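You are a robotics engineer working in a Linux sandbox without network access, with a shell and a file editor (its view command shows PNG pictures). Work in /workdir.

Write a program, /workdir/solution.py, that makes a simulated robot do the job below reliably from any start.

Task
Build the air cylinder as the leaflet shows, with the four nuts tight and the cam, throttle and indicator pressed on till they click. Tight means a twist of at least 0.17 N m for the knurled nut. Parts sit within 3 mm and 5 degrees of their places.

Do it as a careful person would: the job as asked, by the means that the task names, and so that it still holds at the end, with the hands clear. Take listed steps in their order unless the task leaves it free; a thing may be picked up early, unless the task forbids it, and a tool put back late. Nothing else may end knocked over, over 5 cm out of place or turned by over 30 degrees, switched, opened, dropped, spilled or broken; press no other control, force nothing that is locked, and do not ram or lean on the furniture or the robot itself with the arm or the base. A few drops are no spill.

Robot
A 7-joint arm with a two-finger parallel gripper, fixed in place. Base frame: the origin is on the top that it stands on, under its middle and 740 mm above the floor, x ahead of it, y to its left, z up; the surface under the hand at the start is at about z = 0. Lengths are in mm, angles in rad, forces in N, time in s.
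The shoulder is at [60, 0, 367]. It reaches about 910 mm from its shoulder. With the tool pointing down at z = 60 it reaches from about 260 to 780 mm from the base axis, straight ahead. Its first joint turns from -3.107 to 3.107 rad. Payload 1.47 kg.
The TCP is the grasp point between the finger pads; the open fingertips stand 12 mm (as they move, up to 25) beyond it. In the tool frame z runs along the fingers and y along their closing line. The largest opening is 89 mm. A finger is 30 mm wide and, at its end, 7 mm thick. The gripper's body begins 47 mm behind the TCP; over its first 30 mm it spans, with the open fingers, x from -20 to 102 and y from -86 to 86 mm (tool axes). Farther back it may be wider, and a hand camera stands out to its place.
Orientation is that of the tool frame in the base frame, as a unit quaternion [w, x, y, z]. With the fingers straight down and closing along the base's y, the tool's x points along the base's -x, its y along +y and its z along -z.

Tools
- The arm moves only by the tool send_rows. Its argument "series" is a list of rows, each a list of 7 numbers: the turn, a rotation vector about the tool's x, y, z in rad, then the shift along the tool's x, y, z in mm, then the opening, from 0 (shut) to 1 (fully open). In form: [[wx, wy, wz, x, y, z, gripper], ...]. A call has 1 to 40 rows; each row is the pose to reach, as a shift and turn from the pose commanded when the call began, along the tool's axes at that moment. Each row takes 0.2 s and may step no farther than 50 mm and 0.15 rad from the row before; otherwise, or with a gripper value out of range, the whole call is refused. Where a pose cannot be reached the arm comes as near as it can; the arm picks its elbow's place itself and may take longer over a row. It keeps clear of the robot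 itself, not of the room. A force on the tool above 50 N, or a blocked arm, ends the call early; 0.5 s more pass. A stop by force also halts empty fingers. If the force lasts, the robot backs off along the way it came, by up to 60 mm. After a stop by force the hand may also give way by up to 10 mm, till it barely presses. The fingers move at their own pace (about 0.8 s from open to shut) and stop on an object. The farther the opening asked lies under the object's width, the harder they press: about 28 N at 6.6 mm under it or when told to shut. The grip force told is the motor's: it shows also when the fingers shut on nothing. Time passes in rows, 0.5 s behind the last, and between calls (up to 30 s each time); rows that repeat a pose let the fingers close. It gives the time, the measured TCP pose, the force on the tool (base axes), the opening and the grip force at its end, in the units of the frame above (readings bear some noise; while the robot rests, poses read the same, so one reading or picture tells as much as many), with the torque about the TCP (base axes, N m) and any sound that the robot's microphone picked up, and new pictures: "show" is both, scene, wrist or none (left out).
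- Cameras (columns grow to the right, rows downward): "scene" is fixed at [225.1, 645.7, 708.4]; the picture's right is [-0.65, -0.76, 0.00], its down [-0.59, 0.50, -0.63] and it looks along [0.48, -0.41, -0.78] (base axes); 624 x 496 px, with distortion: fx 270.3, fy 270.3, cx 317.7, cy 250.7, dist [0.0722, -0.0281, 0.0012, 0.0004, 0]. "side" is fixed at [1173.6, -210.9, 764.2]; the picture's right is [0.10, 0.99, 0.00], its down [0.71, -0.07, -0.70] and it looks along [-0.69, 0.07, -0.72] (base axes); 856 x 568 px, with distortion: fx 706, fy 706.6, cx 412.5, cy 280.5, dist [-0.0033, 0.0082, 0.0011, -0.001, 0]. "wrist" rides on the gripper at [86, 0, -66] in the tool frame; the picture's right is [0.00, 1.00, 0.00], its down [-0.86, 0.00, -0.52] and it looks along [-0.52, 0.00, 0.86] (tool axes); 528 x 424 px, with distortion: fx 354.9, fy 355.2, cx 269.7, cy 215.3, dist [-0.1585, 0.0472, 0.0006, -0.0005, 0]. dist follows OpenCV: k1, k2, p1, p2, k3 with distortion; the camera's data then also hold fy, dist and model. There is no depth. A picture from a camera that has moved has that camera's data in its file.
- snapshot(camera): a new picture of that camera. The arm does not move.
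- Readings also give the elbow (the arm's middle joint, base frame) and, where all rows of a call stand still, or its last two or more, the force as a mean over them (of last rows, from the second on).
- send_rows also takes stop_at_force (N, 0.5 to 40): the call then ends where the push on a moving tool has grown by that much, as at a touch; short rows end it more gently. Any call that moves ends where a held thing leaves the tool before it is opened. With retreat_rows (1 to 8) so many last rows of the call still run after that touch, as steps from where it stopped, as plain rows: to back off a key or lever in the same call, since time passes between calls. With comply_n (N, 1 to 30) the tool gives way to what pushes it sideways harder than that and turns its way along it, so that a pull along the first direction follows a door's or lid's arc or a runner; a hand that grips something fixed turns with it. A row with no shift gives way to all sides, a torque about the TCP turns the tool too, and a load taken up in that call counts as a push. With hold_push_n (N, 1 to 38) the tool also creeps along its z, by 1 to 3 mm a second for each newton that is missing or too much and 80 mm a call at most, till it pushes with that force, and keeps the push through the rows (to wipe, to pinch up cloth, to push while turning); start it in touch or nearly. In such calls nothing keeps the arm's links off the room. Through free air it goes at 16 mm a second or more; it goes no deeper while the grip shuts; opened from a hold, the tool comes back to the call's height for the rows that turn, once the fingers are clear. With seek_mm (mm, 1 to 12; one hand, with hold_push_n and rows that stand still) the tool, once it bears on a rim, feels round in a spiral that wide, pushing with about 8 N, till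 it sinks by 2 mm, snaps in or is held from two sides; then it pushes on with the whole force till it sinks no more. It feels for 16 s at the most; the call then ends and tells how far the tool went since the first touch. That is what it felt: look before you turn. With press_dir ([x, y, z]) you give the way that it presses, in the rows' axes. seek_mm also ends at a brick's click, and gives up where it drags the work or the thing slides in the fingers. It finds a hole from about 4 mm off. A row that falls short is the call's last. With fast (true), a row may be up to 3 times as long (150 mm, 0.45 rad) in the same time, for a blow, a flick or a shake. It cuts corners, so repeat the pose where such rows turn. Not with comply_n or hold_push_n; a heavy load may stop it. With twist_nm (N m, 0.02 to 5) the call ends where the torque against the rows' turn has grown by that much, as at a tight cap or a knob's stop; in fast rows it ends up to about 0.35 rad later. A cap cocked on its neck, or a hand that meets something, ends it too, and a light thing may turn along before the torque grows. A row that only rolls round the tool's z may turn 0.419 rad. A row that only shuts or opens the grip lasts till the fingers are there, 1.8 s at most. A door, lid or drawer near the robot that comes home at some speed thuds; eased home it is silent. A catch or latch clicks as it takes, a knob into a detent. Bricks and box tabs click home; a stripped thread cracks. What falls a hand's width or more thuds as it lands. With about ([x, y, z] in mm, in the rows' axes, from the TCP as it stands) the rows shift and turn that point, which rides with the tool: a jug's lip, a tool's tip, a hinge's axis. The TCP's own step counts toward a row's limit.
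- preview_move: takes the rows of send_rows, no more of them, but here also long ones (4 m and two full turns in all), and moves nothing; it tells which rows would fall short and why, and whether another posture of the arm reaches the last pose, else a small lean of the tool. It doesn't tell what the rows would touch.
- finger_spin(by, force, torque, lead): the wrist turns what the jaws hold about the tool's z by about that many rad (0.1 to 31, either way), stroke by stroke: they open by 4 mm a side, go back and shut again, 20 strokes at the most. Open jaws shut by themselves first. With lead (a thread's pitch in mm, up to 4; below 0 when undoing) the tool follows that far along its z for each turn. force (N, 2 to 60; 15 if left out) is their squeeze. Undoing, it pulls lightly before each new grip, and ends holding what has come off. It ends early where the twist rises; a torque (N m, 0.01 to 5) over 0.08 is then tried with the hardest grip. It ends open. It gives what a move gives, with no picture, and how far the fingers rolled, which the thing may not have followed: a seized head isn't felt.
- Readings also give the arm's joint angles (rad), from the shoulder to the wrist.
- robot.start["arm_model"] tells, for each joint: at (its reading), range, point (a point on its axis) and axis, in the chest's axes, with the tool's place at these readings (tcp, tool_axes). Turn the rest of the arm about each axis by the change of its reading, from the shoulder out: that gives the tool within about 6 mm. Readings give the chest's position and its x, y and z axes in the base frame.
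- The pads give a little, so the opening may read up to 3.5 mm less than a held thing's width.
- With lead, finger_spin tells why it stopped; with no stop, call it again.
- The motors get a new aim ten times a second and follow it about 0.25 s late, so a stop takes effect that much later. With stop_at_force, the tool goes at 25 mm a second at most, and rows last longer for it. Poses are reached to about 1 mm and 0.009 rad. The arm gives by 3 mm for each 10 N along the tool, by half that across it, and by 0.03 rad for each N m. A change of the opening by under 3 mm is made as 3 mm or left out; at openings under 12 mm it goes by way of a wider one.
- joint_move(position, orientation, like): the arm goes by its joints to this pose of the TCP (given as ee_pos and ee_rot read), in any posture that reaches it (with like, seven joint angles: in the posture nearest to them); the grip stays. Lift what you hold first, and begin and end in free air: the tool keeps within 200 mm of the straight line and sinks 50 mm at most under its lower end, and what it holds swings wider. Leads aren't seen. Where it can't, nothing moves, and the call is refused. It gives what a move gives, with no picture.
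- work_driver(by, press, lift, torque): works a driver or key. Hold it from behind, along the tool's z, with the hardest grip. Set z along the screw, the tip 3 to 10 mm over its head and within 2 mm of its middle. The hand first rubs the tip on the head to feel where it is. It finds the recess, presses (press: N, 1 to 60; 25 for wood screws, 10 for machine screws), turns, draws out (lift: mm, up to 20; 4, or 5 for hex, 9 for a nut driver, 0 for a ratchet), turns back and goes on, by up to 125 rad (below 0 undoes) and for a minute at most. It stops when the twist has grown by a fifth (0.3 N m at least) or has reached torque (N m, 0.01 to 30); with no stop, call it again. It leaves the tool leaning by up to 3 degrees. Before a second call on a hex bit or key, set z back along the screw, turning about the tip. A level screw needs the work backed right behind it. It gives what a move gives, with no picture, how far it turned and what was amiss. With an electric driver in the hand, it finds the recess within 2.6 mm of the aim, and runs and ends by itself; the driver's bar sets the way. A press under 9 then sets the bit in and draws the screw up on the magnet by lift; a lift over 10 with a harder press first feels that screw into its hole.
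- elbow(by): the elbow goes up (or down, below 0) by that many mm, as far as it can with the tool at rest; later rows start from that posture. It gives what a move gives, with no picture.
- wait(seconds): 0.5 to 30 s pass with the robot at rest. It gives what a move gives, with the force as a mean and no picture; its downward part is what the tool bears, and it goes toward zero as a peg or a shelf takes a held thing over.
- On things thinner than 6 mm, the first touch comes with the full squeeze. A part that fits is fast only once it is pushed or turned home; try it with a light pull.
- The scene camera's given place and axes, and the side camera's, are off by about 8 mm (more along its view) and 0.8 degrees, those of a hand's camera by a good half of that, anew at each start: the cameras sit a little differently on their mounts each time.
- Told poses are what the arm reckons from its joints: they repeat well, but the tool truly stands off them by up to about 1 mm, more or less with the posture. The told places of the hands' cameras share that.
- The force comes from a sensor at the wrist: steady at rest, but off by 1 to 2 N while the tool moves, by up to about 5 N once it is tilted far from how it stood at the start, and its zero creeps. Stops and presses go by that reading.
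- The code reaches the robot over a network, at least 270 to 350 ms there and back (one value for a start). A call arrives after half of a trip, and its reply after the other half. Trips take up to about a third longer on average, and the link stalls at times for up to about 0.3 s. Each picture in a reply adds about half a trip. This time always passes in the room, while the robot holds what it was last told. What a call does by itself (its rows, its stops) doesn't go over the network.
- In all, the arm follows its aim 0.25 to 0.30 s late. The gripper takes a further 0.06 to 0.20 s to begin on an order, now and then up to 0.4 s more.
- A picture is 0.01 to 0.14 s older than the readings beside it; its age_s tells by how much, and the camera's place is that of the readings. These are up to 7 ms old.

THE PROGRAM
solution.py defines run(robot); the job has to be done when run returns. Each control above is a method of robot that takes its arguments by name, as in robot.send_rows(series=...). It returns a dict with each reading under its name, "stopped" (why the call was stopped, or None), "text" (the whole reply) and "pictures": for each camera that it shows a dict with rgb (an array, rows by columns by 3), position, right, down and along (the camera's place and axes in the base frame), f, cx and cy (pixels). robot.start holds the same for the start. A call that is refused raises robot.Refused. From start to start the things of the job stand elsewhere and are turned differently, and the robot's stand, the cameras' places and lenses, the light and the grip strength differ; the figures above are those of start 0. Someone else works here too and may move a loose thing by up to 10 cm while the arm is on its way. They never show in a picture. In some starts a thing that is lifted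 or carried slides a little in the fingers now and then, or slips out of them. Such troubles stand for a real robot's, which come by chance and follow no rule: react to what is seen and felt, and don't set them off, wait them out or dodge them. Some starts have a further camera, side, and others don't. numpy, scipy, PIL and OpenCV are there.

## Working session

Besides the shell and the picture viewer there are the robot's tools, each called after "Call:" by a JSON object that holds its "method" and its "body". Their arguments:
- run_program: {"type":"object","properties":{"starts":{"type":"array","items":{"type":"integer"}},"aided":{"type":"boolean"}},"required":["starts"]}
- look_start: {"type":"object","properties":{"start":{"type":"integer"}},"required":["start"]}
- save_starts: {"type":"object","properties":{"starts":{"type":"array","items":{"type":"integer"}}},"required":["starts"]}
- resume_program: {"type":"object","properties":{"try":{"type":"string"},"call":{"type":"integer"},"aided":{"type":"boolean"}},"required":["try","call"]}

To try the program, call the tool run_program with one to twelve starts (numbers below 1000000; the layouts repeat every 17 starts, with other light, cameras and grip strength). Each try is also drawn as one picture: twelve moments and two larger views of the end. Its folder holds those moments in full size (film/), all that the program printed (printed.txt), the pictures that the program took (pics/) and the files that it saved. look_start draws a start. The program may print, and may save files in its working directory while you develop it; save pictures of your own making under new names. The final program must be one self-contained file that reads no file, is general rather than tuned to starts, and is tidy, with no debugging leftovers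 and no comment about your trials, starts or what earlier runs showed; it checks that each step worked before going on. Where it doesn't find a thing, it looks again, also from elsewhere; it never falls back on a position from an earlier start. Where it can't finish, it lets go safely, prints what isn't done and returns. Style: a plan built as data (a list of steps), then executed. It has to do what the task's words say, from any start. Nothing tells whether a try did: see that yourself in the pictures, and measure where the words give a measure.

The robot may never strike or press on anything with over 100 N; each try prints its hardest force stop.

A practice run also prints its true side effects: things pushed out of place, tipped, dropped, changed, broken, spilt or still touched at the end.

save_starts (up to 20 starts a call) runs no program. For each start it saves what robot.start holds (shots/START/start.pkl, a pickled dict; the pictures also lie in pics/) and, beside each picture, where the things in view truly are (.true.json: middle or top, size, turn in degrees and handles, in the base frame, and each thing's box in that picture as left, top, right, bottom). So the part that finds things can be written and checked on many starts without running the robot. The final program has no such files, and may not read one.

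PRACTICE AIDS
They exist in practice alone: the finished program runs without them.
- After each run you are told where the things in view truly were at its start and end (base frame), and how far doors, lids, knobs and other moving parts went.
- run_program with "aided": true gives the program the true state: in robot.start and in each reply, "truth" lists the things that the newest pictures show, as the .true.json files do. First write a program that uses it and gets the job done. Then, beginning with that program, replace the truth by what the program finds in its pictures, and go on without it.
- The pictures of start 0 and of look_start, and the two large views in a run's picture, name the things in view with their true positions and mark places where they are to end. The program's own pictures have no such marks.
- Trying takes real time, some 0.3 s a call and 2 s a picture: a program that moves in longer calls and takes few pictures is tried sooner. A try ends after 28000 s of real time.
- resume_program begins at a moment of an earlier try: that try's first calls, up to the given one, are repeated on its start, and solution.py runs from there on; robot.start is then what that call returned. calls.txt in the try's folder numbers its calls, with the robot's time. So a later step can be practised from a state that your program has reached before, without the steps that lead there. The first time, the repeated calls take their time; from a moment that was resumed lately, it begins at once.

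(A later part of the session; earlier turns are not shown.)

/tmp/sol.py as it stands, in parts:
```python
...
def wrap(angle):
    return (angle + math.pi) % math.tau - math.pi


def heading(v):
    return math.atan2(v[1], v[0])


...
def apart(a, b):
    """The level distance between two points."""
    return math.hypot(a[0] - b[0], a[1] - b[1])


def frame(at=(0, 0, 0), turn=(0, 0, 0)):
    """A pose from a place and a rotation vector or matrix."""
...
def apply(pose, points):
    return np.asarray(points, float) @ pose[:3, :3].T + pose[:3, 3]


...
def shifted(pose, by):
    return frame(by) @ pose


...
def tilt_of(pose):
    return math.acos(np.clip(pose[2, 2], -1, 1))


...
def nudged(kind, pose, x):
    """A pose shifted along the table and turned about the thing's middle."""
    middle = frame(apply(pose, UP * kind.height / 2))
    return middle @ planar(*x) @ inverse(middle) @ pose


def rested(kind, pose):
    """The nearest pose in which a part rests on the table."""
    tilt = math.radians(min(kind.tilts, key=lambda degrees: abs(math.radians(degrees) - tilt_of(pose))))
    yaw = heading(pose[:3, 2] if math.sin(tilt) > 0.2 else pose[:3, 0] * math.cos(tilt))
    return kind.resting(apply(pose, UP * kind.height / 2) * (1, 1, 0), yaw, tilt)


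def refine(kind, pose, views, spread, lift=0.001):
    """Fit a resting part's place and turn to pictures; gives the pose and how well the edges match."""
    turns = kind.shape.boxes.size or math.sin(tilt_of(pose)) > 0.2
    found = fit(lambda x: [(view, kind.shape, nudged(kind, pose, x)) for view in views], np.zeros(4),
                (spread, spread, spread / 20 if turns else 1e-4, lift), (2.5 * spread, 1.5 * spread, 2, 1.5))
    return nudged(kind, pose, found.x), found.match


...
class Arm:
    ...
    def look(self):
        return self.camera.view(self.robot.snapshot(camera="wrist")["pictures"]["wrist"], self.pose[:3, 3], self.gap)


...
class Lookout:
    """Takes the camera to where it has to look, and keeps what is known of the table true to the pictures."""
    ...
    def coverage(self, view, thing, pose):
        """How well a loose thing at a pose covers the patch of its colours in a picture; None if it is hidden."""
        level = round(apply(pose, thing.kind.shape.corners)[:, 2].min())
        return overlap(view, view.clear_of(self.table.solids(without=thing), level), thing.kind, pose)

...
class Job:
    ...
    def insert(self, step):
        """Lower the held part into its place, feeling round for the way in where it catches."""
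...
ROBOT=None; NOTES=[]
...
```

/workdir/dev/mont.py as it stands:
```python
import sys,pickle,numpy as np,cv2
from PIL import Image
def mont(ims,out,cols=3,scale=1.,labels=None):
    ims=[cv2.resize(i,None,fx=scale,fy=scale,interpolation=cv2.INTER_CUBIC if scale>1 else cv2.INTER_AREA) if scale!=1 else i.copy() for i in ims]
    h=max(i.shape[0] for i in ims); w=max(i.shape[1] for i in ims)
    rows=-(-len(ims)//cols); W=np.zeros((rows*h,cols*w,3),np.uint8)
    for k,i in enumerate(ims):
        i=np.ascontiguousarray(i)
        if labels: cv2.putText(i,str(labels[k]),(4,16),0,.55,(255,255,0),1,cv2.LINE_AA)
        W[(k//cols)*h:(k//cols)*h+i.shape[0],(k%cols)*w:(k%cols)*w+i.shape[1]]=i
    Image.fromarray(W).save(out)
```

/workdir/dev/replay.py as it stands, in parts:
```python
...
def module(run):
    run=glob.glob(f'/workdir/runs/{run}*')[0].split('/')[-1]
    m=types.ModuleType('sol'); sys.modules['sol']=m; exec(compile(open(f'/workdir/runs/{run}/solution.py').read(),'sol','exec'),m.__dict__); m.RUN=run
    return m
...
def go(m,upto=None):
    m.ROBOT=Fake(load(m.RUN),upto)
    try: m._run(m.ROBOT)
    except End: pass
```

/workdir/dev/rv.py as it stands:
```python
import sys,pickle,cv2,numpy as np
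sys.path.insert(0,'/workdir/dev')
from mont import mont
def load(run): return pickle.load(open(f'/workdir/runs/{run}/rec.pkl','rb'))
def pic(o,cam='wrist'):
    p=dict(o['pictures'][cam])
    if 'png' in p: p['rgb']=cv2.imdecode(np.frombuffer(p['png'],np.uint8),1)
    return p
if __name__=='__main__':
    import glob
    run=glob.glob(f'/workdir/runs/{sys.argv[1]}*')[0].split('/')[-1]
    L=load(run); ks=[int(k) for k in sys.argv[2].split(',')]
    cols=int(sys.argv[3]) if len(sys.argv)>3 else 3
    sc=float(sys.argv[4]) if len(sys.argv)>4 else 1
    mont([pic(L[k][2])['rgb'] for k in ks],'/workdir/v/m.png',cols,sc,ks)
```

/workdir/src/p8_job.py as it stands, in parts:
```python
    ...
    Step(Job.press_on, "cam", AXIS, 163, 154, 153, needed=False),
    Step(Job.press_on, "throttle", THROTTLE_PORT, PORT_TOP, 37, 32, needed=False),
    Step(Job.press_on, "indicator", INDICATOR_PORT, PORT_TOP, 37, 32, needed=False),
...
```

```bash
cd /workdir && cat dev/t40.py; cat dev/replay.py; ls dev cache; grep -n -E "DROP nut|examined nut|spot nut|TROUBLE|move nut" runs/026_start252/notes.txt | cut -c1-330 | head -40
```

```text
# capture the scene at a "no way" in a recorded run
import sys,pickle; sys.path.insert(0,'/workdir/dev')
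from replay import *
run,name=sys.argv[1:3]
m=module(run)
old=m.Planner.next_move
def nm(self,part,step):
    if part.name==name:
        T=self.table
        pickle.dump(dict(start={k:v for k,v in m.ROBOT.start.items() if k!='pictures'},fix=[p for _,p in T.fixtures],base=T.base,outline=T.outline,
            loose=[(t.name,t.pose,t.lost,t is part) for t in T.loose],built=[(s.name,s.at) for s in T.built],aim=self.arm.aim,joints=self.arm.joints,step=(step.name,step.at)),open(f'/workdir/cache/noway_{run}_{name}.pkl','wb'))
        raise End()
    return old(self,part,step)
m.Planner.next_move=nm
go(m)
"""Replay a recorded run with the program that made it; hooks may be set on the module before go()."""
import sys,glob,os,types,textwrap,re,time
sys.path.insert(0,'/workdir/dev')
from rv import load,pic,mont
import numpy as np
class End(BaseException): pass
class Fake:
    class Refused(Exception): pass
    def __init__(s,L,upto=None): s.L=L; s.start=L[0][2]; s.n=0; s.t=0; s.t0=time.time(); s.c0=0; s.upto=upto or len(L)-1; s.log=L
    def __getattr__(s,name):
        def call(**kw):
            if s.n>=s.upto: raise End()
            s.n+=1; was,kw0,o=s.L[s.n]; assert was==name,(s.n,was,name)
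            if isinstance(o,str): raise s.Refused(o)
            if o.get('pictures'): o=dict(o,pictures={c:pic(o,c) for c in o['pictures']})
            if name=='snapshot': s.truth=o.get('truth')
            s.t=o.get('t',s.t); return o
        return call
def module(run):
    run=glob.glob(f'/workdir/runs/{run}*')[0].split('/')[-1]
    m=types.ModuleType('sol'); sys.modules['sol']=m; exec(compile(open(f'/workdir/runs/{run}/solution.py').read(),'sol','exec'),m.__dict__); m.RUN=run
    return m
def method(m,file,name):
    s=open('/workdir/src/'+file).read(); i=s.index(f'    def {name}('); j=re.search(r'\n(    def |    # -|\S)',s[i+10:]); d={}
    exec(textwrap.dedent(s[i:i+10+j.start()] if j else s[i:]),m.__dict__,d); return d[name]
def go(m,upto=None):
    m.ROBOT=Fake(load(m.RUN),upto)
    try: m._run(m.ROBOT)
    except End: pass
cache:
016_start0_mount.pkl
016_start0_s.pkl
016_start3_mount.pkl
016_start3_s.pkl
017_start3_s.pkl
018_start102_mount.pkl
018_start102_outline.pkl
018_start102_s.pkl
018_start104_mount.pkl
018_start104_outline.pkl
018_start104_s.pkl
018_start105_mount.pkl
018_start105_outline.pkl
018_start105_s.pkl
018_start106_cases.pkl
018_start106_mount.pkl
018_start106_outline.pkl
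018_start106_s.pkl
018_start107_cases.pkl
018_start107_mount.pkl
018_start107_outline.pkl
018_start107_s.pkl
018_start108_cases.pkl
018_start108_mount.pkl
018_start108_outline.pkl
018_start108_s.pkl
018_start109_cases.pkl
018_start109_mount.pkl
018_start109_outline.pkl
018_start109_s.pkl
018_start110_cases.pkl
018_start110_mount.pkl
018_start110_outline.pkl
018_start110_s.pkl
018_start111_cases.pkl
018_start111_mount.pkl
018_start111_outline.pkl
018_start111_s.pkl
018_start112_cases.pkl
018_start112_mount.pkl
018_start112_outline.pkl
018_start112_s.pkl
018_start113_cases.pkl
018_start113_mount.pkl
018_start113_outline.pkl
018_start113_s.pkl
018_start114_cases.pkl
018_start114_mount.pkl
018_start114_outline.pkl
018_start114_s.pkl
019_start119_s.pkl
019_start120_s.pkl
019_start124_s.pkl
019_start126_s.pkl
019_start128_s.pkl
019_start133_s.pkl
020_start136_s.pkl
020_start144_outline.pkl
020_start144_s.pkl
020_start148_outline.pkl
020_start148_s.pkl
020_start149_outline.pkl
020_start149_s.pkl
020_start150_outline.pkl
020_start150_s.pkl
020_start152_outline.pkl
020_start152_s.pkl
021_start154_s.pkl
021_start155_s.pkl
021_start156_s.pkl
021_start157_s.pkl
021_start158_s.pkl
021_start159_s.pkl
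021_start160_s.pkl
021_start162_s.pkl
021_start163_s.pkl
021_start164_s.pkl
021_start165_s.pkl
021_start168_s.pkl
023_start170_s.pkl
023_start172_s.pkl
023_start174_s.pkl
023_start177_s.pkl
023_start180_s.pkl
023_start182_s.pkl
023_start185_s.pkl
023_start186_s.pkl
024_start204_outline.pkl
024_start204_s.pkl
024_start205_outline.pkl
024_start205_s.pkl
024_start206_outline.pkl
024_start206_s.pkl
024_start208_outline.pkl
024_start208_s.pkl
024_start211_outline.pkl
024_start211_s.pkl
024_start212_outline.pkl
024_start212_s.pkl
024_start215_outline.pkl
024_start215_s.pkl
024_start216_outline.pkl
024_start216_s.pkl
024_start217_outline.pkl
024_start217_s.pkl
024_start218_outline.pkl
024_start218_s.pkl
024_start219_outline.pkl
024_start219_s.pkl
024_start220_outline.pkl
024_start220_s.pkl
025_start223_outline.pkl
025_start223_s.pkl
025_start224_outline.pkl
025_start224_s.pkl
025_start225_outline.pkl
025_start225_s.pkl
025_start226_outline.pkl
025_start226_s.pkl
025_start227_outline.pkl
025_start227_s.pkl
025_start230_outline.pkl
025_start230_s.pkl
025_start231_outline.pkl
025_start231_s.pkl
025_start233_outline.pkl
025_start233_s.pkl
025_start234_outline.pkl
025_start234_s.pkl
025_start235_outline.pkl
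025_start235_s.pkl
025_start236_outline.pkl
025_start236_s.pkl
025_start237_outline.pkl
025_start237_s.pkl
col.pkl
inv_shuffle_1_11_cam.pkl
inv_shuffle_3_9_cap.pkl
inv_shuffle_4_7_cap.pkl
inv_shuffle_7_3_nut.pkl
noway_023_start170_482.pkl
noway_023_start174_264.pkl
noway_023_start180_357.pkl
noway_023_start180_817.pkl
noway_023_start180_852.pkl
noway_023_start182_302.pkl
noway_025_start231_indicator.pkl
postures.pkl

dev:
c1_geom.py
c2_shape.py
c4_arm.py
cases.py
col.py
col2.py
col3.py
crops.py
data.py
dj.py
dump.py
e1.py
e2.py
e3.py
e4.py
e5.py
e6.py
e7.py
e8.py
e9.py
ed.py
exp1.py
exp2.py
g1.npy
g1.py
g2.npy
g2.py
g3.py
h_rec.py
ikfit.py
lib0.py
mont.py
replay.py
replay_old.py
rv.py
scan.py
stub.py
t1.py
t10.py
t11.py
t12.py
t13.py
t14.py
t2.py
t20.py
t21.py
t22.py
t23.py
t24.py
t25.py
t26.py
t27.py
t28.py
t29.py
t3.py
t30.py
t31.py
t32.py
t33.py
t4.py
t40.py
t41.py
t42.py
t43.py
t44.py
t45.py
t46.py
t47.py
t48.py
t5.py
t6.py
t7.py
t8.py
t9.py
tplan.py
tplan2.py
x_drop.py
x_lib.py
x_vis.py
53:[91 t=211 rt=224 cpu=35] TROUBLE the sleeve slipped out
75:[128 t=288 rt=287 cpu=40] TROUBLE the spring slipped out
109:[190 t=416 rt=378 cpu=45] move nut [369.74   0.38  32.16   0.6    0.  ] [524.77   0.23 152.16  -0.1    0.  ] True
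110:[192 t=419 rt=381 cpu=45] spot nut [-1.61  0.09 -0.  ] 0.71 0.8336734693877551
111:[195 t=429 rt=386 cpu=45] spot nut [-0.86 -0.21 -0.  ] 0.6 0.7583705357142857
115:[201 t=440 rt=396 cpu=45] DROP nut [521.7 129.3 208.9] 7 12
116:[201 t=440 rt=396 cpu=45] TROUBLE the nut slipped out
119:[212 t=458 rt=418 cpu=52] examined nut [474.47 102.3    8.5 ] [0.82 0.69 0.46 1.  ] [(array([473.21, 102.58,   8.5 ]), 0.0, array([1.11, 0.82, 0.58, 3.  ]))]
120:[212 t=458 rt=420 cpu=53] move nut [425.57   0.24  33.72   2.7   -0.26] [380.12   0.3   33.72   1.    -0.26] False
121:[214 t=467 rt=426 cpu=53] spot nut [-1.83 -0.76 -0.  ] 0.53 0.8166666666666667
122:[217 t=476 rt=431 cpu=54] spot nut [-1.8   0.99 -0.  ] 0.25 0.6384159881569208
125:[226 t=496 rt=443 cpu=54] move nut [381.59   0.3   32.16  -0.9    0.  ] [525.5    0.23 152.16  -0.1    0.  ] True
126:[228 t=500 rt=446 cpu=54] spot nut [-0.19 -3.5  -0.  ] 0.53 0.8135245901639344
127:[231 t=510 rt=452 cpu=54] spot nut [ 1.28 -1.34 -0.  ] 0.34 0.6220905628438426
136:[247 t=543 rt=483 cpu=55] TROUBLE there is no nut between the fingers
139:[254 t=560 rt=496 cpu=55] TROUBLE there is no nut between the fingers
141:[258 t=565 rt=499 cpu=55] move nut [427.52   0.84  32.16  -0.     0.  ] [479.26   0.36 152.16  -0.23   0.  ] True
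142:[260 t=568 rt=502 cpu=56] spot nut [-0.    0.57 -0.  ] 0.7 0.8232271325796505
143:[263 t=578 rt=508 cpu=56] spot nut [-0.9  -0.14 -0.  ] 0.56 0.7946006123016978
147:[269 t=588 rt=515 cpu=56] DROP nut [465.8 225.4 134.8] 6 11
148:[269 t=588 rt=515 cpu=56] TROUBLE the nut slipped out
151:[278 t=602 rt=531 cpu=60] examined nut [426.04 276.67  10.9 ] [1.02 0.82 0.7  1.  ] [(array([426.22, 277.31,  10.9 ]), 1.57, array([1.11, 0.82, 0.68, 3.  ]))]
152:[278 t=602 rt=533 cpu=60] move nut [465.06   0.69  28.48  -1.87   1.05] [381.65   0.25  31.29  -1.45  -0.52] False
153:[280 t=614 rt=537 cpu=61] spot nut [-0.11  0.63 -0.  ] 0.66 0.8635097493036211
154:[283 t=623 rt=542 cpu=61] spot nut [ 0.23  0.77 -0.  ] 0.62 0.6308398595733189
157:[292 t=642 rt=556 cpu=61] move nut [380.52   0.3   32.16  -0.9    0.  ] [479.39   0.36 152.16  -0.23   0.  ] True
158:[294 t=646 rt=559 cpu=61] spot nut [-0.36  0.04 -0.  ] 0.81 0.8415132924335378
159:[297 t=655 rt=564 cpu=61] spot nut [-0.85  0.5  -0.  ] 0.82 0.5560914237785699
171:[322 t=707 rt=613 cpu=62] move nut [205.98   0.82  29.05   0.    -0.13] [379.89   0.3   29.05  -1.    -0.13] False
172:[324 t=711 rt=616 cpu=62] spot nut [-2.23  1.05 -0.  ] 0.66 0.8172635445362718
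173:[327 t=720 rt=622 cpu=62] spot nut [-0.96 -0.54 -0.  ] 0.4 0.8353498158863756
177:[333 t=731 rt=628 cpu=62] DROP nut [315.4 154.9  64.9] 5 10
178:[333 t=731 rt=628 cpu=62] TROUBLE the nut slipped out
181:[344 t=750 rt=642 cpu=65] examined nut [273.14 130.74   8.5 ] [1.06 0.84 0.64 1.  ] [(array([271.8 , 130.99,   8.5 ]), 3.14, array([1.03, 0.82, 0.53, 3.  ]))]
182:[344 t=750 rt=645 cpu=68] move nut [248.87   0.55  28.55   0.    -0.13] [379.89   0.3   28.55  -1.    -0.13] False
183:[346 t=758 rt=650 cpu=68] spot nut [-0.32  0.7  -0.  ] 0.65 0.8126195028680688
184:[349 t=768 rt=656 cpu=68] spot nut [-1.41 -0.73 -0.  ] 0.55 0.8166080605896673
187:[358 t=786 rt=676 cpu=71] move nut [382.45   0.28  29.51   1.83   0.92] [381.57   0.26  30.65  -1.46  -0.35] False
188:[360 t=794 rt=681 cpu=71] spot nut [ 1.96 -1.66 -0.  ] 0.68 0.9396782841823056
190:[369 t=813 rt=696 cpu=73] examined nut [423.75 112.2    8.5 ] [1.16 0.91 0.71 1.  ] [(array([423.52, 112.2 ,   8.5 ]), 3.14, array([1.08, 0.84, 0.58, 3.  ]))]
```

```bash
cd /workdir && python - <<'E'
import sys; sys.path.insert(0,'dev')
from rv import *
for run,ks in (('026_start252',range(203,232)),):
    L=load(run)
    print([k for k in ks if L[k][0]=='snapshot'])
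    for k in ks:
        if L[k][0]=='snapshot':
            print(k,[(t['name'],np.round(t['centre'],1),t['tilt']) for t in L[k][2]['truth'] if 'nut' in t['name']])
E
python dev/rv.py 026_start252 210,212,214,217,228,231 3 1
```

```text
[205, 206, 208, 210, 212, 214, 217, 221, 228, 231]
205 [('knurled nut', array([199., 152.,   9.]), 0), ('knurled nut', array([473., 102.,   9.]), 180), ('knurled nut', array([335., 213.,   9.]), 0), ('knurled nut', array([346., 319.,   9.]), 0)]
206 [('knurled nut', array([199., 152.,   9.]), 0), ('knurled nut', array([473., 102.,   9.]), 180), ('knurled nut', array([335., 213.,   9.]), 0), ('knurled nut', array([346., 319.,   9.]), 0)]
208 [('knurled nut', array([199., 152.,   9.]), 0), ('knurled nut', array([473., 102.,   9.]), 180), ('knurled nut', array([335., 213.,   9.]), 0), ('knurled nut', array([346., 319.,   9.]), 0)]
210 [('knurled nut', array([199., 152.,   9.]), 0), ('knurled nut', array([473., 102.,   9.]), 180), ('knurled nut', array([335., 213.,   9.]), 0), ('knurled nut', array([346., 319.,   9.]), 0)]
212 [('knurled nut', array([199., 152.,   9.]), 0), ('knurled nut', array([473., 102.,   9.]), 180), ('knurled nut', array([335., 213.,   9.]), 0), ('knurled nut', array([346., 319.,   9.]), 0)]
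214 [('knurled nut', array([199., 152.,   9.]), 0), ('knurled nut', array([473., 102.,   9.]), 180), ('knurled nut', array([335., 213.,   9.]), 0), ('knurled nut', array([346., 319.,   9.]), 0)]
217 [('knurled nut', array([199., 152.,   9.]), 0), ('knurled nut', array([473., 102.,   9.]), 180), ('knurled nut', array([335., 213.,   9.]), 0), ('knurled nut', array([346., 319.,   9.]), 0)]
221 [('knurled nut', array([199., 152.,   9.]), 0), ('knurled nut', array([473., 101.,  30.]), 180), ('knurled nut', array([335., 213.,   9.]), 0), ('knurled nut', array([346., 319.,   9.]), 0)]
228 [('knurled nut', array([199., 152.,   9.]), 0), ('knurled nut', array([423., 110.,   9.]), 180), ('knurled nut', array([335., 213.,   9.]), 0), ('knurled nut', array([346., 319.,   9.]), 0)]
231 [('knurled nut', array([199., 152.,   9.]), 0), ('knurled nut', array([423., 110.,   9.]), 180), ('knurled nut', array([335., 213.,   9.]), 0), ('knurled nut', array([346., 319.,   9.]), 0)]
```

View /workdir/v/m.png

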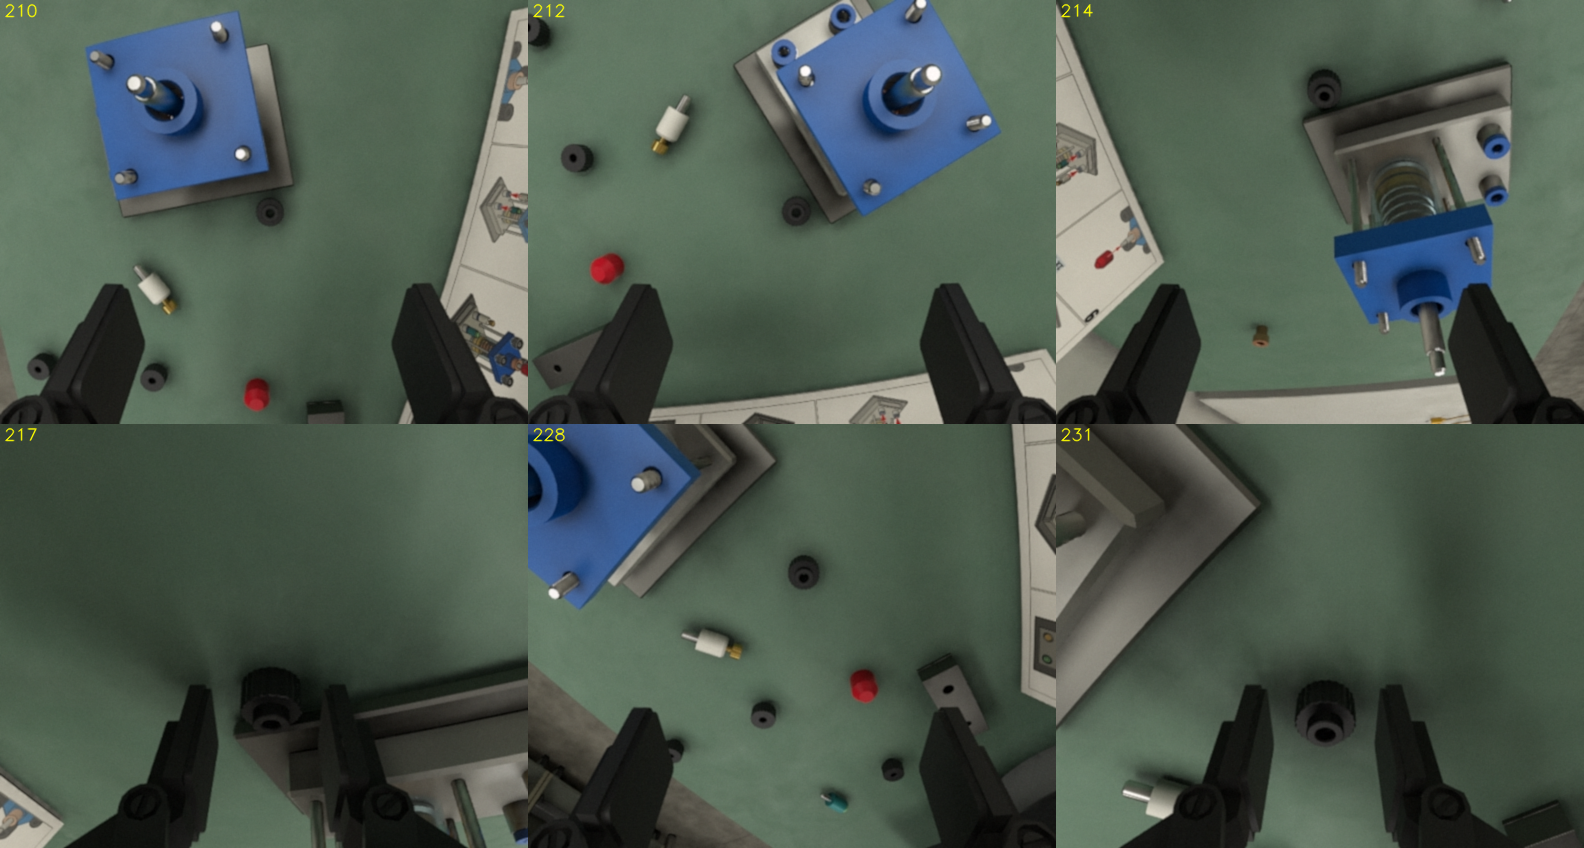

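```bash
cd /workdir && cat > dev/t50.py <<'E'
# at every spot: the part against its end-for-end twin
import sys,pickle,math; sys.path.insert(0,'/workdir/dev')
from replay import *
out=[]
for run in sys.argv[2:]:
    m=module(run)
    def spot(self,part,spread,m=m,old=m.Lookout.spot,run=run):
        arm=self.arm; look=arm.look; keep=[]
        arm.look=lambda: keep.append(look()) or keep[0]
        before=part.pose; ok=old(self,part,spread); del arm.look
        v=keep[0]; k=part.kind
        if part.name in('nut','bush','cam','cap','throttle','indicator'):
            mid=m.frame(part.middle)
            ax=np.cross(before[:3,2],m.UP) if part.lying else np.array([1.,0,0])
            if part.lying: twin=m.nudged(k,before,(0,0,math.pi))
            else: twin=m.shifted(m.rested(k,before@m.frame(turn=(0,math.pi,0))@m.frame((0,0,-k.height))),(0,0,m.apply(before,k.shape.corners)[:,2].min()))
            res=[]
            for p in(before,twin):
                q,match=m.refine(k,p,[v],spread if p is before else 3.0); res.append((match,self.coverage(v,part,q) or 0))
            tr=[t for t in (m.ROBOT.truth or []) if t['name'].split()[-1]==part.name or part.name in t['name']]
            t=min(tr,key=lambda t:m.apart(t['centre'],part.middle),default=None)
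            d=m.apart(t['centre'],part.middle) if t else 999
            ty=m.wrap(math.radians(t['yaw'])-m.heading(before[:3,2])) if t else 0
            out.append((run,m.ROBOT.n,part.name,spread,round(math.degrees(m.tilt_of(before))),t and t['tilt'],round(ty,2),round(d,1),res,ok))
        return ok
    m.Lookout.spot=spot
    try: go(m)
    except Exception as e: print(run,'ERR',repr(e)[:80])
pickle.dump(out,open(f'/workdir/cache/{sys.argv[1]}.pkl','wb'))
E
(timeout 560 python dev/t50.py twinA 026_start252 026_start248 026_start238 026_start239 026_start241 >/tmp/a.log 2>&1 &  timeout 560 python dev/t50.py twinB 026_start243 026_start245 026_start247 025_start223 025_start224 > /tmp/b.log 2>&1; wait); tail -3 /tmp/a.log /tmp/b.log; ls cache/twin*
```

```text
cache/twinA.pkl
cache/twinB.pkltail: option used in invalid context -- 3
```

```bash
cd /workdir && cat /tmp/a.log /tmp/b.log | tail -20; python - <<'E'
import pickle,numpy as np
R=pickle.load(open('cache/twinA.pkl','rb'))+pickle.load(open('cache/twinB.pkl','rb'))
print(len(R))
for name in ('nut','bush','cam','cap','throttle','indicator'):
  for spread in (3.0,2.0):
    rows=[r for r in R if r[2]==name and r[3]==spread and r[7]<8]
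    good=[];bad=[]
    for r in rows:
        mine,true=r[4],r[5]
        (m0,s0),(m1,s1)=r[8]
        right=abs(mine-true)<15 and (abs(np.sin(np.radians(mine)))<.2 or abs(r[6])<1.5)
        (good if right else bad).append((round(m1-m0,2),round(s1-s0,2),round(m0,2),mine,true,r[6],r[0][-3:],r[1]))
    good.sort(reverse=True)
    print(name,spread,len(good),'top good',good[:5]); print('   bad',bad)
E
```

```text
[447 t=1025 rt=68 cpu=268] TROUBLE the nut slipped out
[493 t=1121 rt=71 cpu=272] TROUBLE the bush slipped out
[538 t=1209 rt=77 cpu=278] TROUBLE the cam slipped out
[599 t=1338 rt=81 cpu=282] TROUBLE the throttle slipped out
[647 t=1453 rt=86 cpu=286] TROUBLE the indicator slipped out
Not done: screw on: nut
[41 t=107 rt=17 cpu=306] TROUBLE the barrel slipped out
[113 t=256 rt=22 cpu=311] TROUBLE the sleeve slipped out
[150 t=332 rt=24 cpu=313] TROUBLE the spring slipped out
[219 t=477 rt=30 cpu=320] TROUBLE the nut slipped out
[253 t=547 rt=37 cpu=326] TROUBLE the nut slipped out
[342 t=736 rt=45 cpu=334] TROUBLE the nut slipped out
[390 t=848 rt=50 cpu=339] TROUBLE the nut slipped out
[441 t=959 rt=54 cpu=343] TROUBLE the bush slipped out
[494 t=1072 rt=59 cpu=348] TROUBLE the cam slipped out
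[538 t=1156 rt=64 cpu=353] TROUBLE the throttle slipped out
[600 t=1306 rt=71 cpu=360] TROUBLE the indicator slipped out
The air cylinder is built.
The air cylinder is built.
The air cylinder is built.
450
nut 3.0 83 top good [(0.33, 0.01, 0.52, 180, 180, -2.53, '239', 347), (0.31, 0.02, 0.57, 180, 180, -1.84, '248', 465), (0.19, 0.01, 0.68, 180, 180, -1.22, '252', 360), (0.18, -0.01, 0.69, 180, 180, 2.22, '238', 465), (0.05, 0.0, 0.75, 180, 180, -2.48, '252', 371)]
   bad [(0.15, -0.03, 0.53, 0, 180, -1.19, '252', 214), (0.14, 0.03, 0.53, 0, 180, -2.81, '252', 228), (-0.3, -0.11, 0.66, 90, 90, -1.56, '252', 280), (-0.28, -0.1, 0.59, 90, 90, 1.58, '252', 387), (-0.33, -0.14, 0.86, 90, 90, 1.59, '248', 292), (-0.35, -0.27, 0.65, 90, 90, 1.57, '248', 306), (-0.07, -0.01, 0.67, 0, 180, -0.89, '248', 388), (0.21, 0.03, 0.51, 0, 180, -2.93, '248', 402), (-0.31, -0.15, 0.66, 90, 90, -1.57, '248', 488), (-0.36, -0.07, 0.78, 90, 90, 1.56, '238', 248), (0.0, 0.06, 0.43, 90, 90, 1.58, '238', 262), (-0.24, -0.07, 0.69, 90, 90, 1.59, '238', 274), (-0.12, 0.14, 0.45, 90, 90, 1.56, '238', 288), (-0.4, -0.08, 0.76, 90, 90, 1.56, '238', 300), (-0.14, -0.11, 0.67, 90, 90, 1.55, '238', 314), (-0.26, -0.11, 0.69, 90, 90, 1.59, '238', 328), (-0.36, -0.12, 0.68, 90, 90, 1.57, '238', 395), (-0.06, -0.22, 0.72, 90, 90, 1.57, '238', 479), (-0.44, -0.2, 0.75, 90, 90, 1.57, '238', 495), (-0.24, -0.1, 0.69, 90, 90, 1.57, '238', 509), (-0.34, -0.02, 0.71, 47, 45, -1.85, '238', 523), (-0.59, -0.0, 0.87, 90, 90, 1.57, '238', 585), (-0.27, -0.13, 0.64, 90, 90, 1.57, '238', 599), (-0.48, -0.02, 0.83, 90, 90, 1.58, '238', 613), (-0.25, -0.14, 0.7, 90, 90, 1.58, '238', 627), (-0.53, -0.03, 0.84, 90, 90, 1.57, '238', 643), (-0.32, -0.27, 0.71, 90, 90, 1.56, '238', 657), (-0.29, 0.0, 0.66, 47, 45, -1.85, '238',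 673), (-0.34, -0.4, 0.69, 90, 90, -1.58, '239', 362), (-0.29, -0.05, 0.61, 90, 90, -1.59, '239', 481), (-0.28, -0.2, 0.64, 90, 90, -1.58, '239', 497), (-0.11, 0.02, 0.45, 90, 90, -1.58, '241', 246), (-0.33, -0.13, 0.81, 90, 90, -1.57, '241', 260), (0.03, 0.18, 0.38, 0, 90, 0.56, '243', 261), (-0.41, -0.08, 0.79, 90, 90, -1.57, '243', 288), (-0.51, -0.01, 0.83, 90, 90, -1.57, '243', 304), (-0.55, -0.01, 0.82, 90, 90, -1.58, '243', 318), (-0.45, -0.17, 0.74, 90, 90, -1.58, '243', 332), (-0.52, -0.02, 0.82, 90, 90, -1.58, '243', 346), (-0.56, -0.44, 0.78, 90, 90, -1.58, '243', 360), (-0.48, -0.21, 0.79, 90, 90, 1.56, '243', 556), (-0.14, -0.09, 0.57, 90, 90, 1.57, '243', 572)]
nut 2.0 80 top good [(-0.0, -0.2, 0.12, 0, 0, -1.13, '243', 501), (0.0, -0.22, 0.11, 0, 0, -1.13, '243', 525), (-0.01, -0.21, 0.13, 0, 0, -1.13, '243', 513), (-0.07, -0.26, 0.21, 0, 0, -2.13, '243', 589), (-0.12, -0.02, 0.52, 180, 180, -2.48, '252', 374)]
   bad [(0.33, 0.0, 0.25, 0, 180, -1.19, '252', 217), (0.35, 0.01, 0.34, 0, 180, -2.81, '252', 231), (-0.39, -0.09, 0.62, 90, 90, -1.58, '252', 283), (-0.44, -0.06, 0.7, 90, 90, 1.57, '252', 390), (-0.23, -0.66, 0.58, 90, 90, 1.57, '248', 295), (-0.56, -0.08, 0.82, 90, 90, 1.58, '248', 309), (0.3, 0.5, 0.24, 0, 180, -0.89, '248', 391), (0.27, 0.12, 0.26, 0, 180, -2.93, '248', 405), (-0.49, -0.02, 0.71, 90, 90, -1.57, '248', 491), (-0.31, -0.22, 0.52, 90, 90, 1.57, '238', 251), (0.01, 0.08, 0.27, 90, 90, 1.66, '238', 265), (-0.2, -0.16, 0.46, 90, 90, 1.57, '238', 277), (-0.12, 0.01, 0.28, 90, 90, 1.65, '238', 291), (-0.27, -0.22, 0.59, 90, 90, 1.56, '238', 303), (-0.58, -0.06, 0.79, 90, 90, 1.57, '238', 317), (-0.54, -0.02, 0.76, 90, 90, 1.58, '238', 331), (-0.59, -0.07, 0.8, 90, 90, 1.58, '238', 398), (-0.56, -0.11, 0.78, 90, 90, 1.56, '238', 482),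 (-0.28, -0.22, 0.52, 90, 90, 1.55, '238', 498), (-0.58, -0.04, 0.82, 90, 90, 1.58, '238', 512), (-0.42, -0.23, 0.6, 47, 45, -1.84, '238', 526), (-0.23, 0.0, 0.74, 90, 90, 1.57, '238', 588), (-0.56, -0.1, 0.83, 90, 90, 1.57, '238', 602), (-0.68, -0.14, 0.82, 90, 90, 1.58, '238', 616), (-0.56, -0.06, 0.76, 90, 90, 1.57, '238', 630), (-0.6, -0.16, 0.73, 90, 90, 1.59, '238', 646), (-0.6, -0.01, 0.8, 90, 90, 1.56, '238', 660), (-0.45, -0.23, 0.65, 47, 45, -1.83, '238', 676), (-0.45, -0.06, 0.72, 90, 90, -1.58, '239', 365), (-0.33, -0.07, 0.56, 90, 90, -1.58, '239', 484), (-0.46, -0.05, 0.76, 90, 90, -1.57, '239', 500), (0.01, 0.07, 0.25, 90, 90, -1.54, '241', 249), (-0.45, -0.05, 0.82, 90, 90, -1.56, '241', 263), (-0.03, 0.58, 0.24, 0, 90, 0.56, '243', 264), (-0.23, -0.1, 0.52, 90, 90, -1.59, '243', 291), (-0.28, -0.01, 0.63, 90, 90, -1.57, '243', 307), (-0.17, -0.0, 0.55, 90, 90, -1.58, '243', 321), (-0.42, -0.09, 0.59, 90, 90, -1.58, '243', 335), (-0.21, -0.0, 0.56, 90, 90, -1.58, '243', 349), (-0.28, -0.01, 0.67, 90, 90, -1.58, '243', 363), (-0.31, -0.25, 0.49, 90, 90, 1.55, '243', 559), (-0.43, -0.17, 0.71, 90, 90, 1.57, '243', 575)]
bush 3.0 21 top good [(0.07, 0.11, 0.22, 0, 0, -1.83, '238', 777), (0.01, -0.03, 0.79, 180, 180, -1.33, '241', 476), (-0.07, 0.03, 0.72, 180, 180, -2.11, '239', 538), (-0.12, 0.1, 0.42, 90, 78, -0.98, '241', 490), (-0.33, -0.25, 0.73, 77, 78, -1.0, '238', 745)]
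   bad [(-0.38, -0.19, 0.61, 90, 90, -1.55, '238', 761), (-0.26, -0.19, 0.62, 77, 78, -1.57, '239', 560), (-0.36, -0.21, 0.66, 90, 90, -1.57, '241', 514), (-0.6, -0.29, 0.85, 77, 78, 1.57, '247', 452)]
bush 2.0 20 top good [(0.03, 0.01, 0.23, 90, 78, -0.89, '241', 493), (-0.02, 0.08, 0.19, 0, 0, -1.83, '238', 780), (-0.11, -0.05, 0.53, 180, 180, -1.33, '241', 479), (-0.26, -0.08, 0.61, 180, 180, -2.11, '239', 541), (-0.34, -0.16, 0.6, 0, 0, -2.3, '238', 720)]
   bad [(-0.33, -0.25, 0.51, 90, 90, -1.55, '238', 764), (-0.22, -0.22, 0.46, 77, 78, -1.58, '239', 563), (-0.27, -0.28, 0.54, 90, 90, -1.58, '241', 517), (-0.45, -0.28, 0.63, 77, 78, 1.57, '247', 455)]
cam 3.0 17 top good [(0.27, 0.32, 0.3, 0, 0, 1.83, '243', 740), (-0.03, -0.06, 0.63, 0, 0, -2.67, '224', 396), (-0.07, -0.07, 0.7, 0, 0, -2.39, '224', 411), (-0.12, -0.03, 0.62, 0, 0, -2.67, '241', 545), (-0.12, -0.06, 0.7, 0, 0, 1.83, '243', 754)]
   bad [(-0.01, -0.02, 0.36, 90, 125, 1.26, '241', 568), (-0.07, -0.02, 0.4, 90, 125, 1.04, '241', 570), (-0.18, -0.18, 0.38, 90, 125, 0.9, '241', 584), (-0.29, -0.12, 0.56, 90, 89, -1.59, '243', 712), (0.07, -0.21, 0.35, 90, 89, -1.57, '243', 726)]
cam 2.0 17 top good [(-0.01, -0.05, 0.12, 0, 0, 1.83, '243', 743), (-0.18, -0.26, 0.37, 0, 0, 1.38, '239', 594), (-0.19, -0.25, 0.36, 0, 0, 3.09, '245', 554), (-0.19, -0.26, 0.4, 0, 0, -1.57, '241', 601), (-0.2, -0.29, 0.43, 0, 0, 3.07, '245', 568)]
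   bad [(-0.04, -0.21, 0.29, 90, 125, 0.91, '241', 573), (-0.13, -0.13, 0.4, 90, 125, 0.91, '241', 587), (-0.45, -0.22, 0.7, 90, 89, -1.59, '243', 715), (0.05, -0.15, 0.24, 90, 89, -1.63, '243', 729)]
cap 3.0 18 top good [(-0.1, -0.03, 0.48, 0, 5, 1.27, '243', 208), (-0.24, -0.08, 0.94, 0, 0, 0.3, '241', 195), (-0.26, -0.06, 0.87, 0, 0, -1.68, '252', 173), (-0.26, -0.08, 0.87, 0, 0, -1.34, '239', 200), (-0.29, -0.07, 0.97, 0, 0, 2.74, '245', 244)]
   bad []
cap 2.0 18 top good [(0.1, -0.21, 0.28, 0, 0, 0.3, '241', 198), (-0.16, -0.14, 0.47, 0, 0, -2.83, '248', 238), (-0.17, -0.2, 0.54, 0, 0, 0.3, '224', 102), (-0.23, -0.15, 0.54, 0, 0, -2.18, '248', 219), (-0.24, -0.18, 0.56, 0, 0, -2.23, '239', 237)]
   bad []
throttle 3.0 6 top good [(-0.09, -0.38, 0.62, 90, 90, 0.0, '239', 636), (-0.16, -0.29, 0.52, 90, 90, -0.01, '223', 430), (-0.16, -0.33, 0.7, 90, 90, 0.02, '241', 625), (-0.19, -0.42, 0.66, 90, 90, 0.01, '247', 529), (-0.21, -0.33, 0.68, 90, 90, 0.02, '224', 438)]
   bad [(-0.15, -0.38, 0.62, 90, 90, -1.58, '238', 876), (-0.16, -0.37, 0.69, 90, 90, -1.56, '238', 896), (-0.15, -0.35, 0.66, 90, 90, -1.57, '239', 662), (-0.24, -0.37, 0.75, 90, 90, 1.58, '241', 645), (-0.14, -0.39, 0.69, 90, 90, 1.57, '241', 659), (-0.19, -0.35, 0.64, 90, 90, 1.56, '243', 808), (-0.06, -0.31, 0.35, 90, 90, 1.59, '243', 822), (-0.08, -0.31, 0.44, 90, 90, 1.75, '243', 824), (-0.16, -0.38, 0.58, 90, 90, 1.59, '245', 590), (-0.12, -0.37, 0.61, 90, 90, -1.57, '245', 612), (-0.14, -0.38, 0.64, 90, 90, -1.6, '247', 551), (-0.31, -0.39, 0.69, 90, 90, -1.57, '247', 567), (-0.25, -0.31, 0.64, 90, 90, 1.56, '224', 452)]
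throttle 2.0 6 top good [(-0.05, -0.33, 0.35, 90, 90, 0.02, '239', 639), (-0.09, -0.34, 0.35, 90, 90, -0.0, '243', 791), (-0.11, -0.41, 0.52, 90, 90, 0.02, '247', 532), (-0.14, -0.24, 0.53, 90, 90, 0.01, '241', 628), (-0.21, -0.17, 0.47, 90, 90, 0.01, '224', 441)]
   bad [(-0.23, -0.34, 0.58, 90, 90, -1.58, '238', 879), (-0.18, -0.33, 0.57, 90, 90, -1.55, '238', 899), (-0.06, -0.3, 0.5, 90, 90, -1.58, '239', 665), (-0.17, -0.39, 0.64, 90, 90, 1.59, '241', 648), (-0.13, -0.28, 0.48, 90, 90, 1.57, '241', 662), (-0.1, -0.2, 0.5, 90, 90, 1.56, '243', 811), (-0.26, -0.47, 0.59, 90, 90, 1.66, '243', 827), (-0.1, -0.45, 0.46, 90, 90, 1.56, '245', 593), (-0.06, -0.32, 0.31, 90, 90, -1.56, '245', 615), (-0.16, -0.3, 0.5, 90, 90, -1.57, '247', 554), (-0.17, -0.48, 0.44, 90, 90, -1.57, '247', 570), (-0.09, -0.42, 0.35, 90, 90, 1.56, '224', 455)]
indicator 3.0 8 top good [(-0.04, -0.34, 0.26, 90, 90, 0.0, '243', 857), (-0.1, -0.5, 0.45, 90, 90, 0.0, '224', 481), (-0.32, -0.37, 0.64, 90, 90, -0.03, '243', 901), (-0.32, -0.38, 0.66, 90, 90, -0.02, '243', 879), (-0.39, -0.46, 0.65, 90, 90, 0.0, '241', 685)]
   bad [(-0.3, -0.51, 0.55, 90, 90, 1.55, '238', 943), (-0.23, -0.47, 0.54, 90, 90, 1.55, '239', 685), (-0.27, -0.38, 0.57, 90, 90, -1.53, '239', 705), (-0.2, -0.39, 0.6, 90, 90, -1.59, '239', 719), (-0.18, -0.52, 0.59, 90, 90, 1.59, '241', 705), (-0.12, -0.41, 0.47, 90, 90, -1.53, '245', 638), (-0.26, -0.43, 0.49, 90, 90, -1.61, '245', 660), (-0.33, -0.34, 0.68, 90, 90, -1.58, '247', 611), (-0.28, -0.37, 0.56, 90, 90, -1.56, '247', 625), (-0.31, -0.24, 0.71, 90, 90, 1.57, '223', 477)]
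indicator 2.0 6 top good [(-0.04, -0.2, 0.18, 90, 90, -0.03, '243', 905), (-0.11, -0.49, 0.37, 90, 90, -0.01, '224', 484), (-0.27, -0.41, 0.53, 90, 90, 0.0, '241', 688), (-0.31, -0.42, 0.5, 90, 90, -0.03, '238', 924), (-0.35, -0.1, 0.52, 90, 90, -0.01, '247', 594)]
   bad [(-0.22, -0.5, 0.45, 90, 90, 1.58, '238', 946), (-0.21, -0.27, 0.49, 90, 90, 1.56, '239', 688), (-0.37, -0.15, 0.59, 90, 90, -1.57, '239', 708), (-0.32, -0.08, 0.7, 90, 90, -1.56, '239', 722), (-0.19, -0.35, 0.45, 90, 90, 1.54, '241', 708), (-0.24, -0.3, 0.52, 90, 90, -1.55, '245', 641), (-0.07, -0.32, 0.34, 90, 90, -1.59, '245', 663), (-0.34, -0.08, 0.52, 90, 90, -1.59, '247', 614), (-0.31, -0.42, 0.62, 90, 90, -1.54, '247', 628), (-0.26, -0.11, 0.72, 90, 90, 1.57, '223', 480)]
```

```bash
cd /workdir && python dev/rv.py 026_start243 498,501,589,740,743,905 3 1; grep -n -E "^\[(49[0-9]|50[0-9]|51[0-9]|58[0-9]|59[0-9]|73[0-9]|74[0-9]) " runs/026_start243/notes.txt | cut -c1-260
```

```text
260:[490 t=1057 rt=913 cpu=104] stroke 7.77 [ 0.02  0.47 -0.  ] [ 1.8  0.  -2.8] 21.3 [-0.17  0.12 -0.37  2.5   0.09  0.52  2.54] 
261:[494 t=1067 rt=921 cpu=104] stroke 10.0 [ 0.52  0.07 -0.  ] [0.3 0.3 0.6] 21.3 [-0.38  0.12 -0.16  2.5   0.04  0.53 -0.39] 
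262:[496 t=1070 rt=923 cpu=104] DONE screw on: nut None
263:[496 t=1070 rt=924 cpu=105] move nut [166.97   0.03  30.72   0.    -0.26] [378.95  -0.3   30.72   0.    -0.26] False
264:[498 t=1073 rt=926 cpu=105] spot nut [-0.93  1.22 -0.  ] 0.75 0.804380664652568
265:[501 t=1082 rt=931 cpu=105] spot nut [-0.71  0.26  0.  ] 0.12 0.6712189156135344
266:[501 t=1082 rt=931 cpu=105] not taken  38.0
267:[508 t=1094 rt=941 cpu=106] examined nut [225.65   8.82   8.5 ] [1.11 0.87 0.67 1.  ] [(array([227.06,   6.78,   8.5 ]), 0.0, array([1.08, 0.84, 0.47, 3.  ]))]
268:[508 t=1094 rt=941 cpu=107] move nut [166.09   0.04  30.72  -0.3   -0.26] [378.95  -0.3   30.72   0.    -0.26] False
269:[510 t=1103 rt=945 cpu=107] spot nut [ 0.53 -0.06 -0.  ] 0.75 0.8168908819133034
270:[513 t=1112 rt=950 cpu=107] spot nut [-0.02 -0.16  0.  ] 0.13 0.6544132101435031
271:[513 t=1112 rt=950 cpu=107] not taken  38.0
299:[584 t=1283 rt=1070 cpu=122] move nut [379.88  -0.3   32.16   0.     0.  ] [459.77  -0.67 152.16   0.09   0.  ] True
300:[586 t=1285 rt=1072 cpu=122] spot nut [-2.16 -0.76 -0.  ] 0.82 0.8605089538171536
301:[589 t=1294 rt=1076 cpu=123] spot nut [-0.87  0.56  0.  ] 0.21 0.7317228226319136
302:[590 t=1296 rt=1077 cpu=123] H [-1.18  0.   32.3 ] [ 0.    0.   32.16] 21.3
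303:[593 t=1299 rt=1080 cpu=123] held Fit(x=array([-0.53, -0.82, -0.22,  0.01]), match=0.6967243905794822, count=59) Fit(x=array([-0.07, -0.85, -0.63,  0.02]), match=0.6316655066705519, count=62) 2.9
304:[596 t=1306 rt=1088 cpu=123] held Fit(x=array([ 0.2 , -0.24,  0.2 ,  0.  ]), match=0.1640750765800476, count=64) Fit(x=array([0.  , 0.22, 1.74, 0.02]), match=0.23869961705701104, count=58) 4.1
305:[596 t=1306 rt=1088 cpu=123] base Fit(x=array([0.32, 1.12, 0.  ]), match=0.7179632249221303, count=306)
306:[598 t=1310 rt=1090 cpu=123] probe [-27.76 -28.4  122.5 ] [-0.6  0.8  0.8]
307:[599 t=1312 rt=1092 cpu=123] push [-27.72 -28.17 122.19] [-0.8  0.9  0.9]
391:[730 t=1592 rt=1355 cpu=143] H [-1.79  0.   31.98] [-1.19  0.   33.1 ] 22.4
392:[733 t=1595 rt=1357 cpu=143] held Fit(x=array([0.01, 0.18, 0.02, 0.  ]), match=0.20369767554012347, count=81) Fit(x=array([0.03, 0.26, 0.62, 0.06]), match=0.18973867098490396, count=84) 1.5
393:[738 t=1606 rt=1366 cpu=143] move cam [470.02  -0.36  28.16  -0.     0.  ] [429.69  -0.62 182.16   0.03   0.  ] True
394:[740 t=1608 rt=1368 cpu=143] spot cam [-1.72  0.24  0.  ] 0.3 0.5287272727272727
395:[743 t=1618 rt=1373 cpu=143] spot cam [-0.36  0.85  0.  ] 0.12 0.49984765386959173
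396:[743 t=1618 rt=1373 cpu=143] not taken  37.6
```

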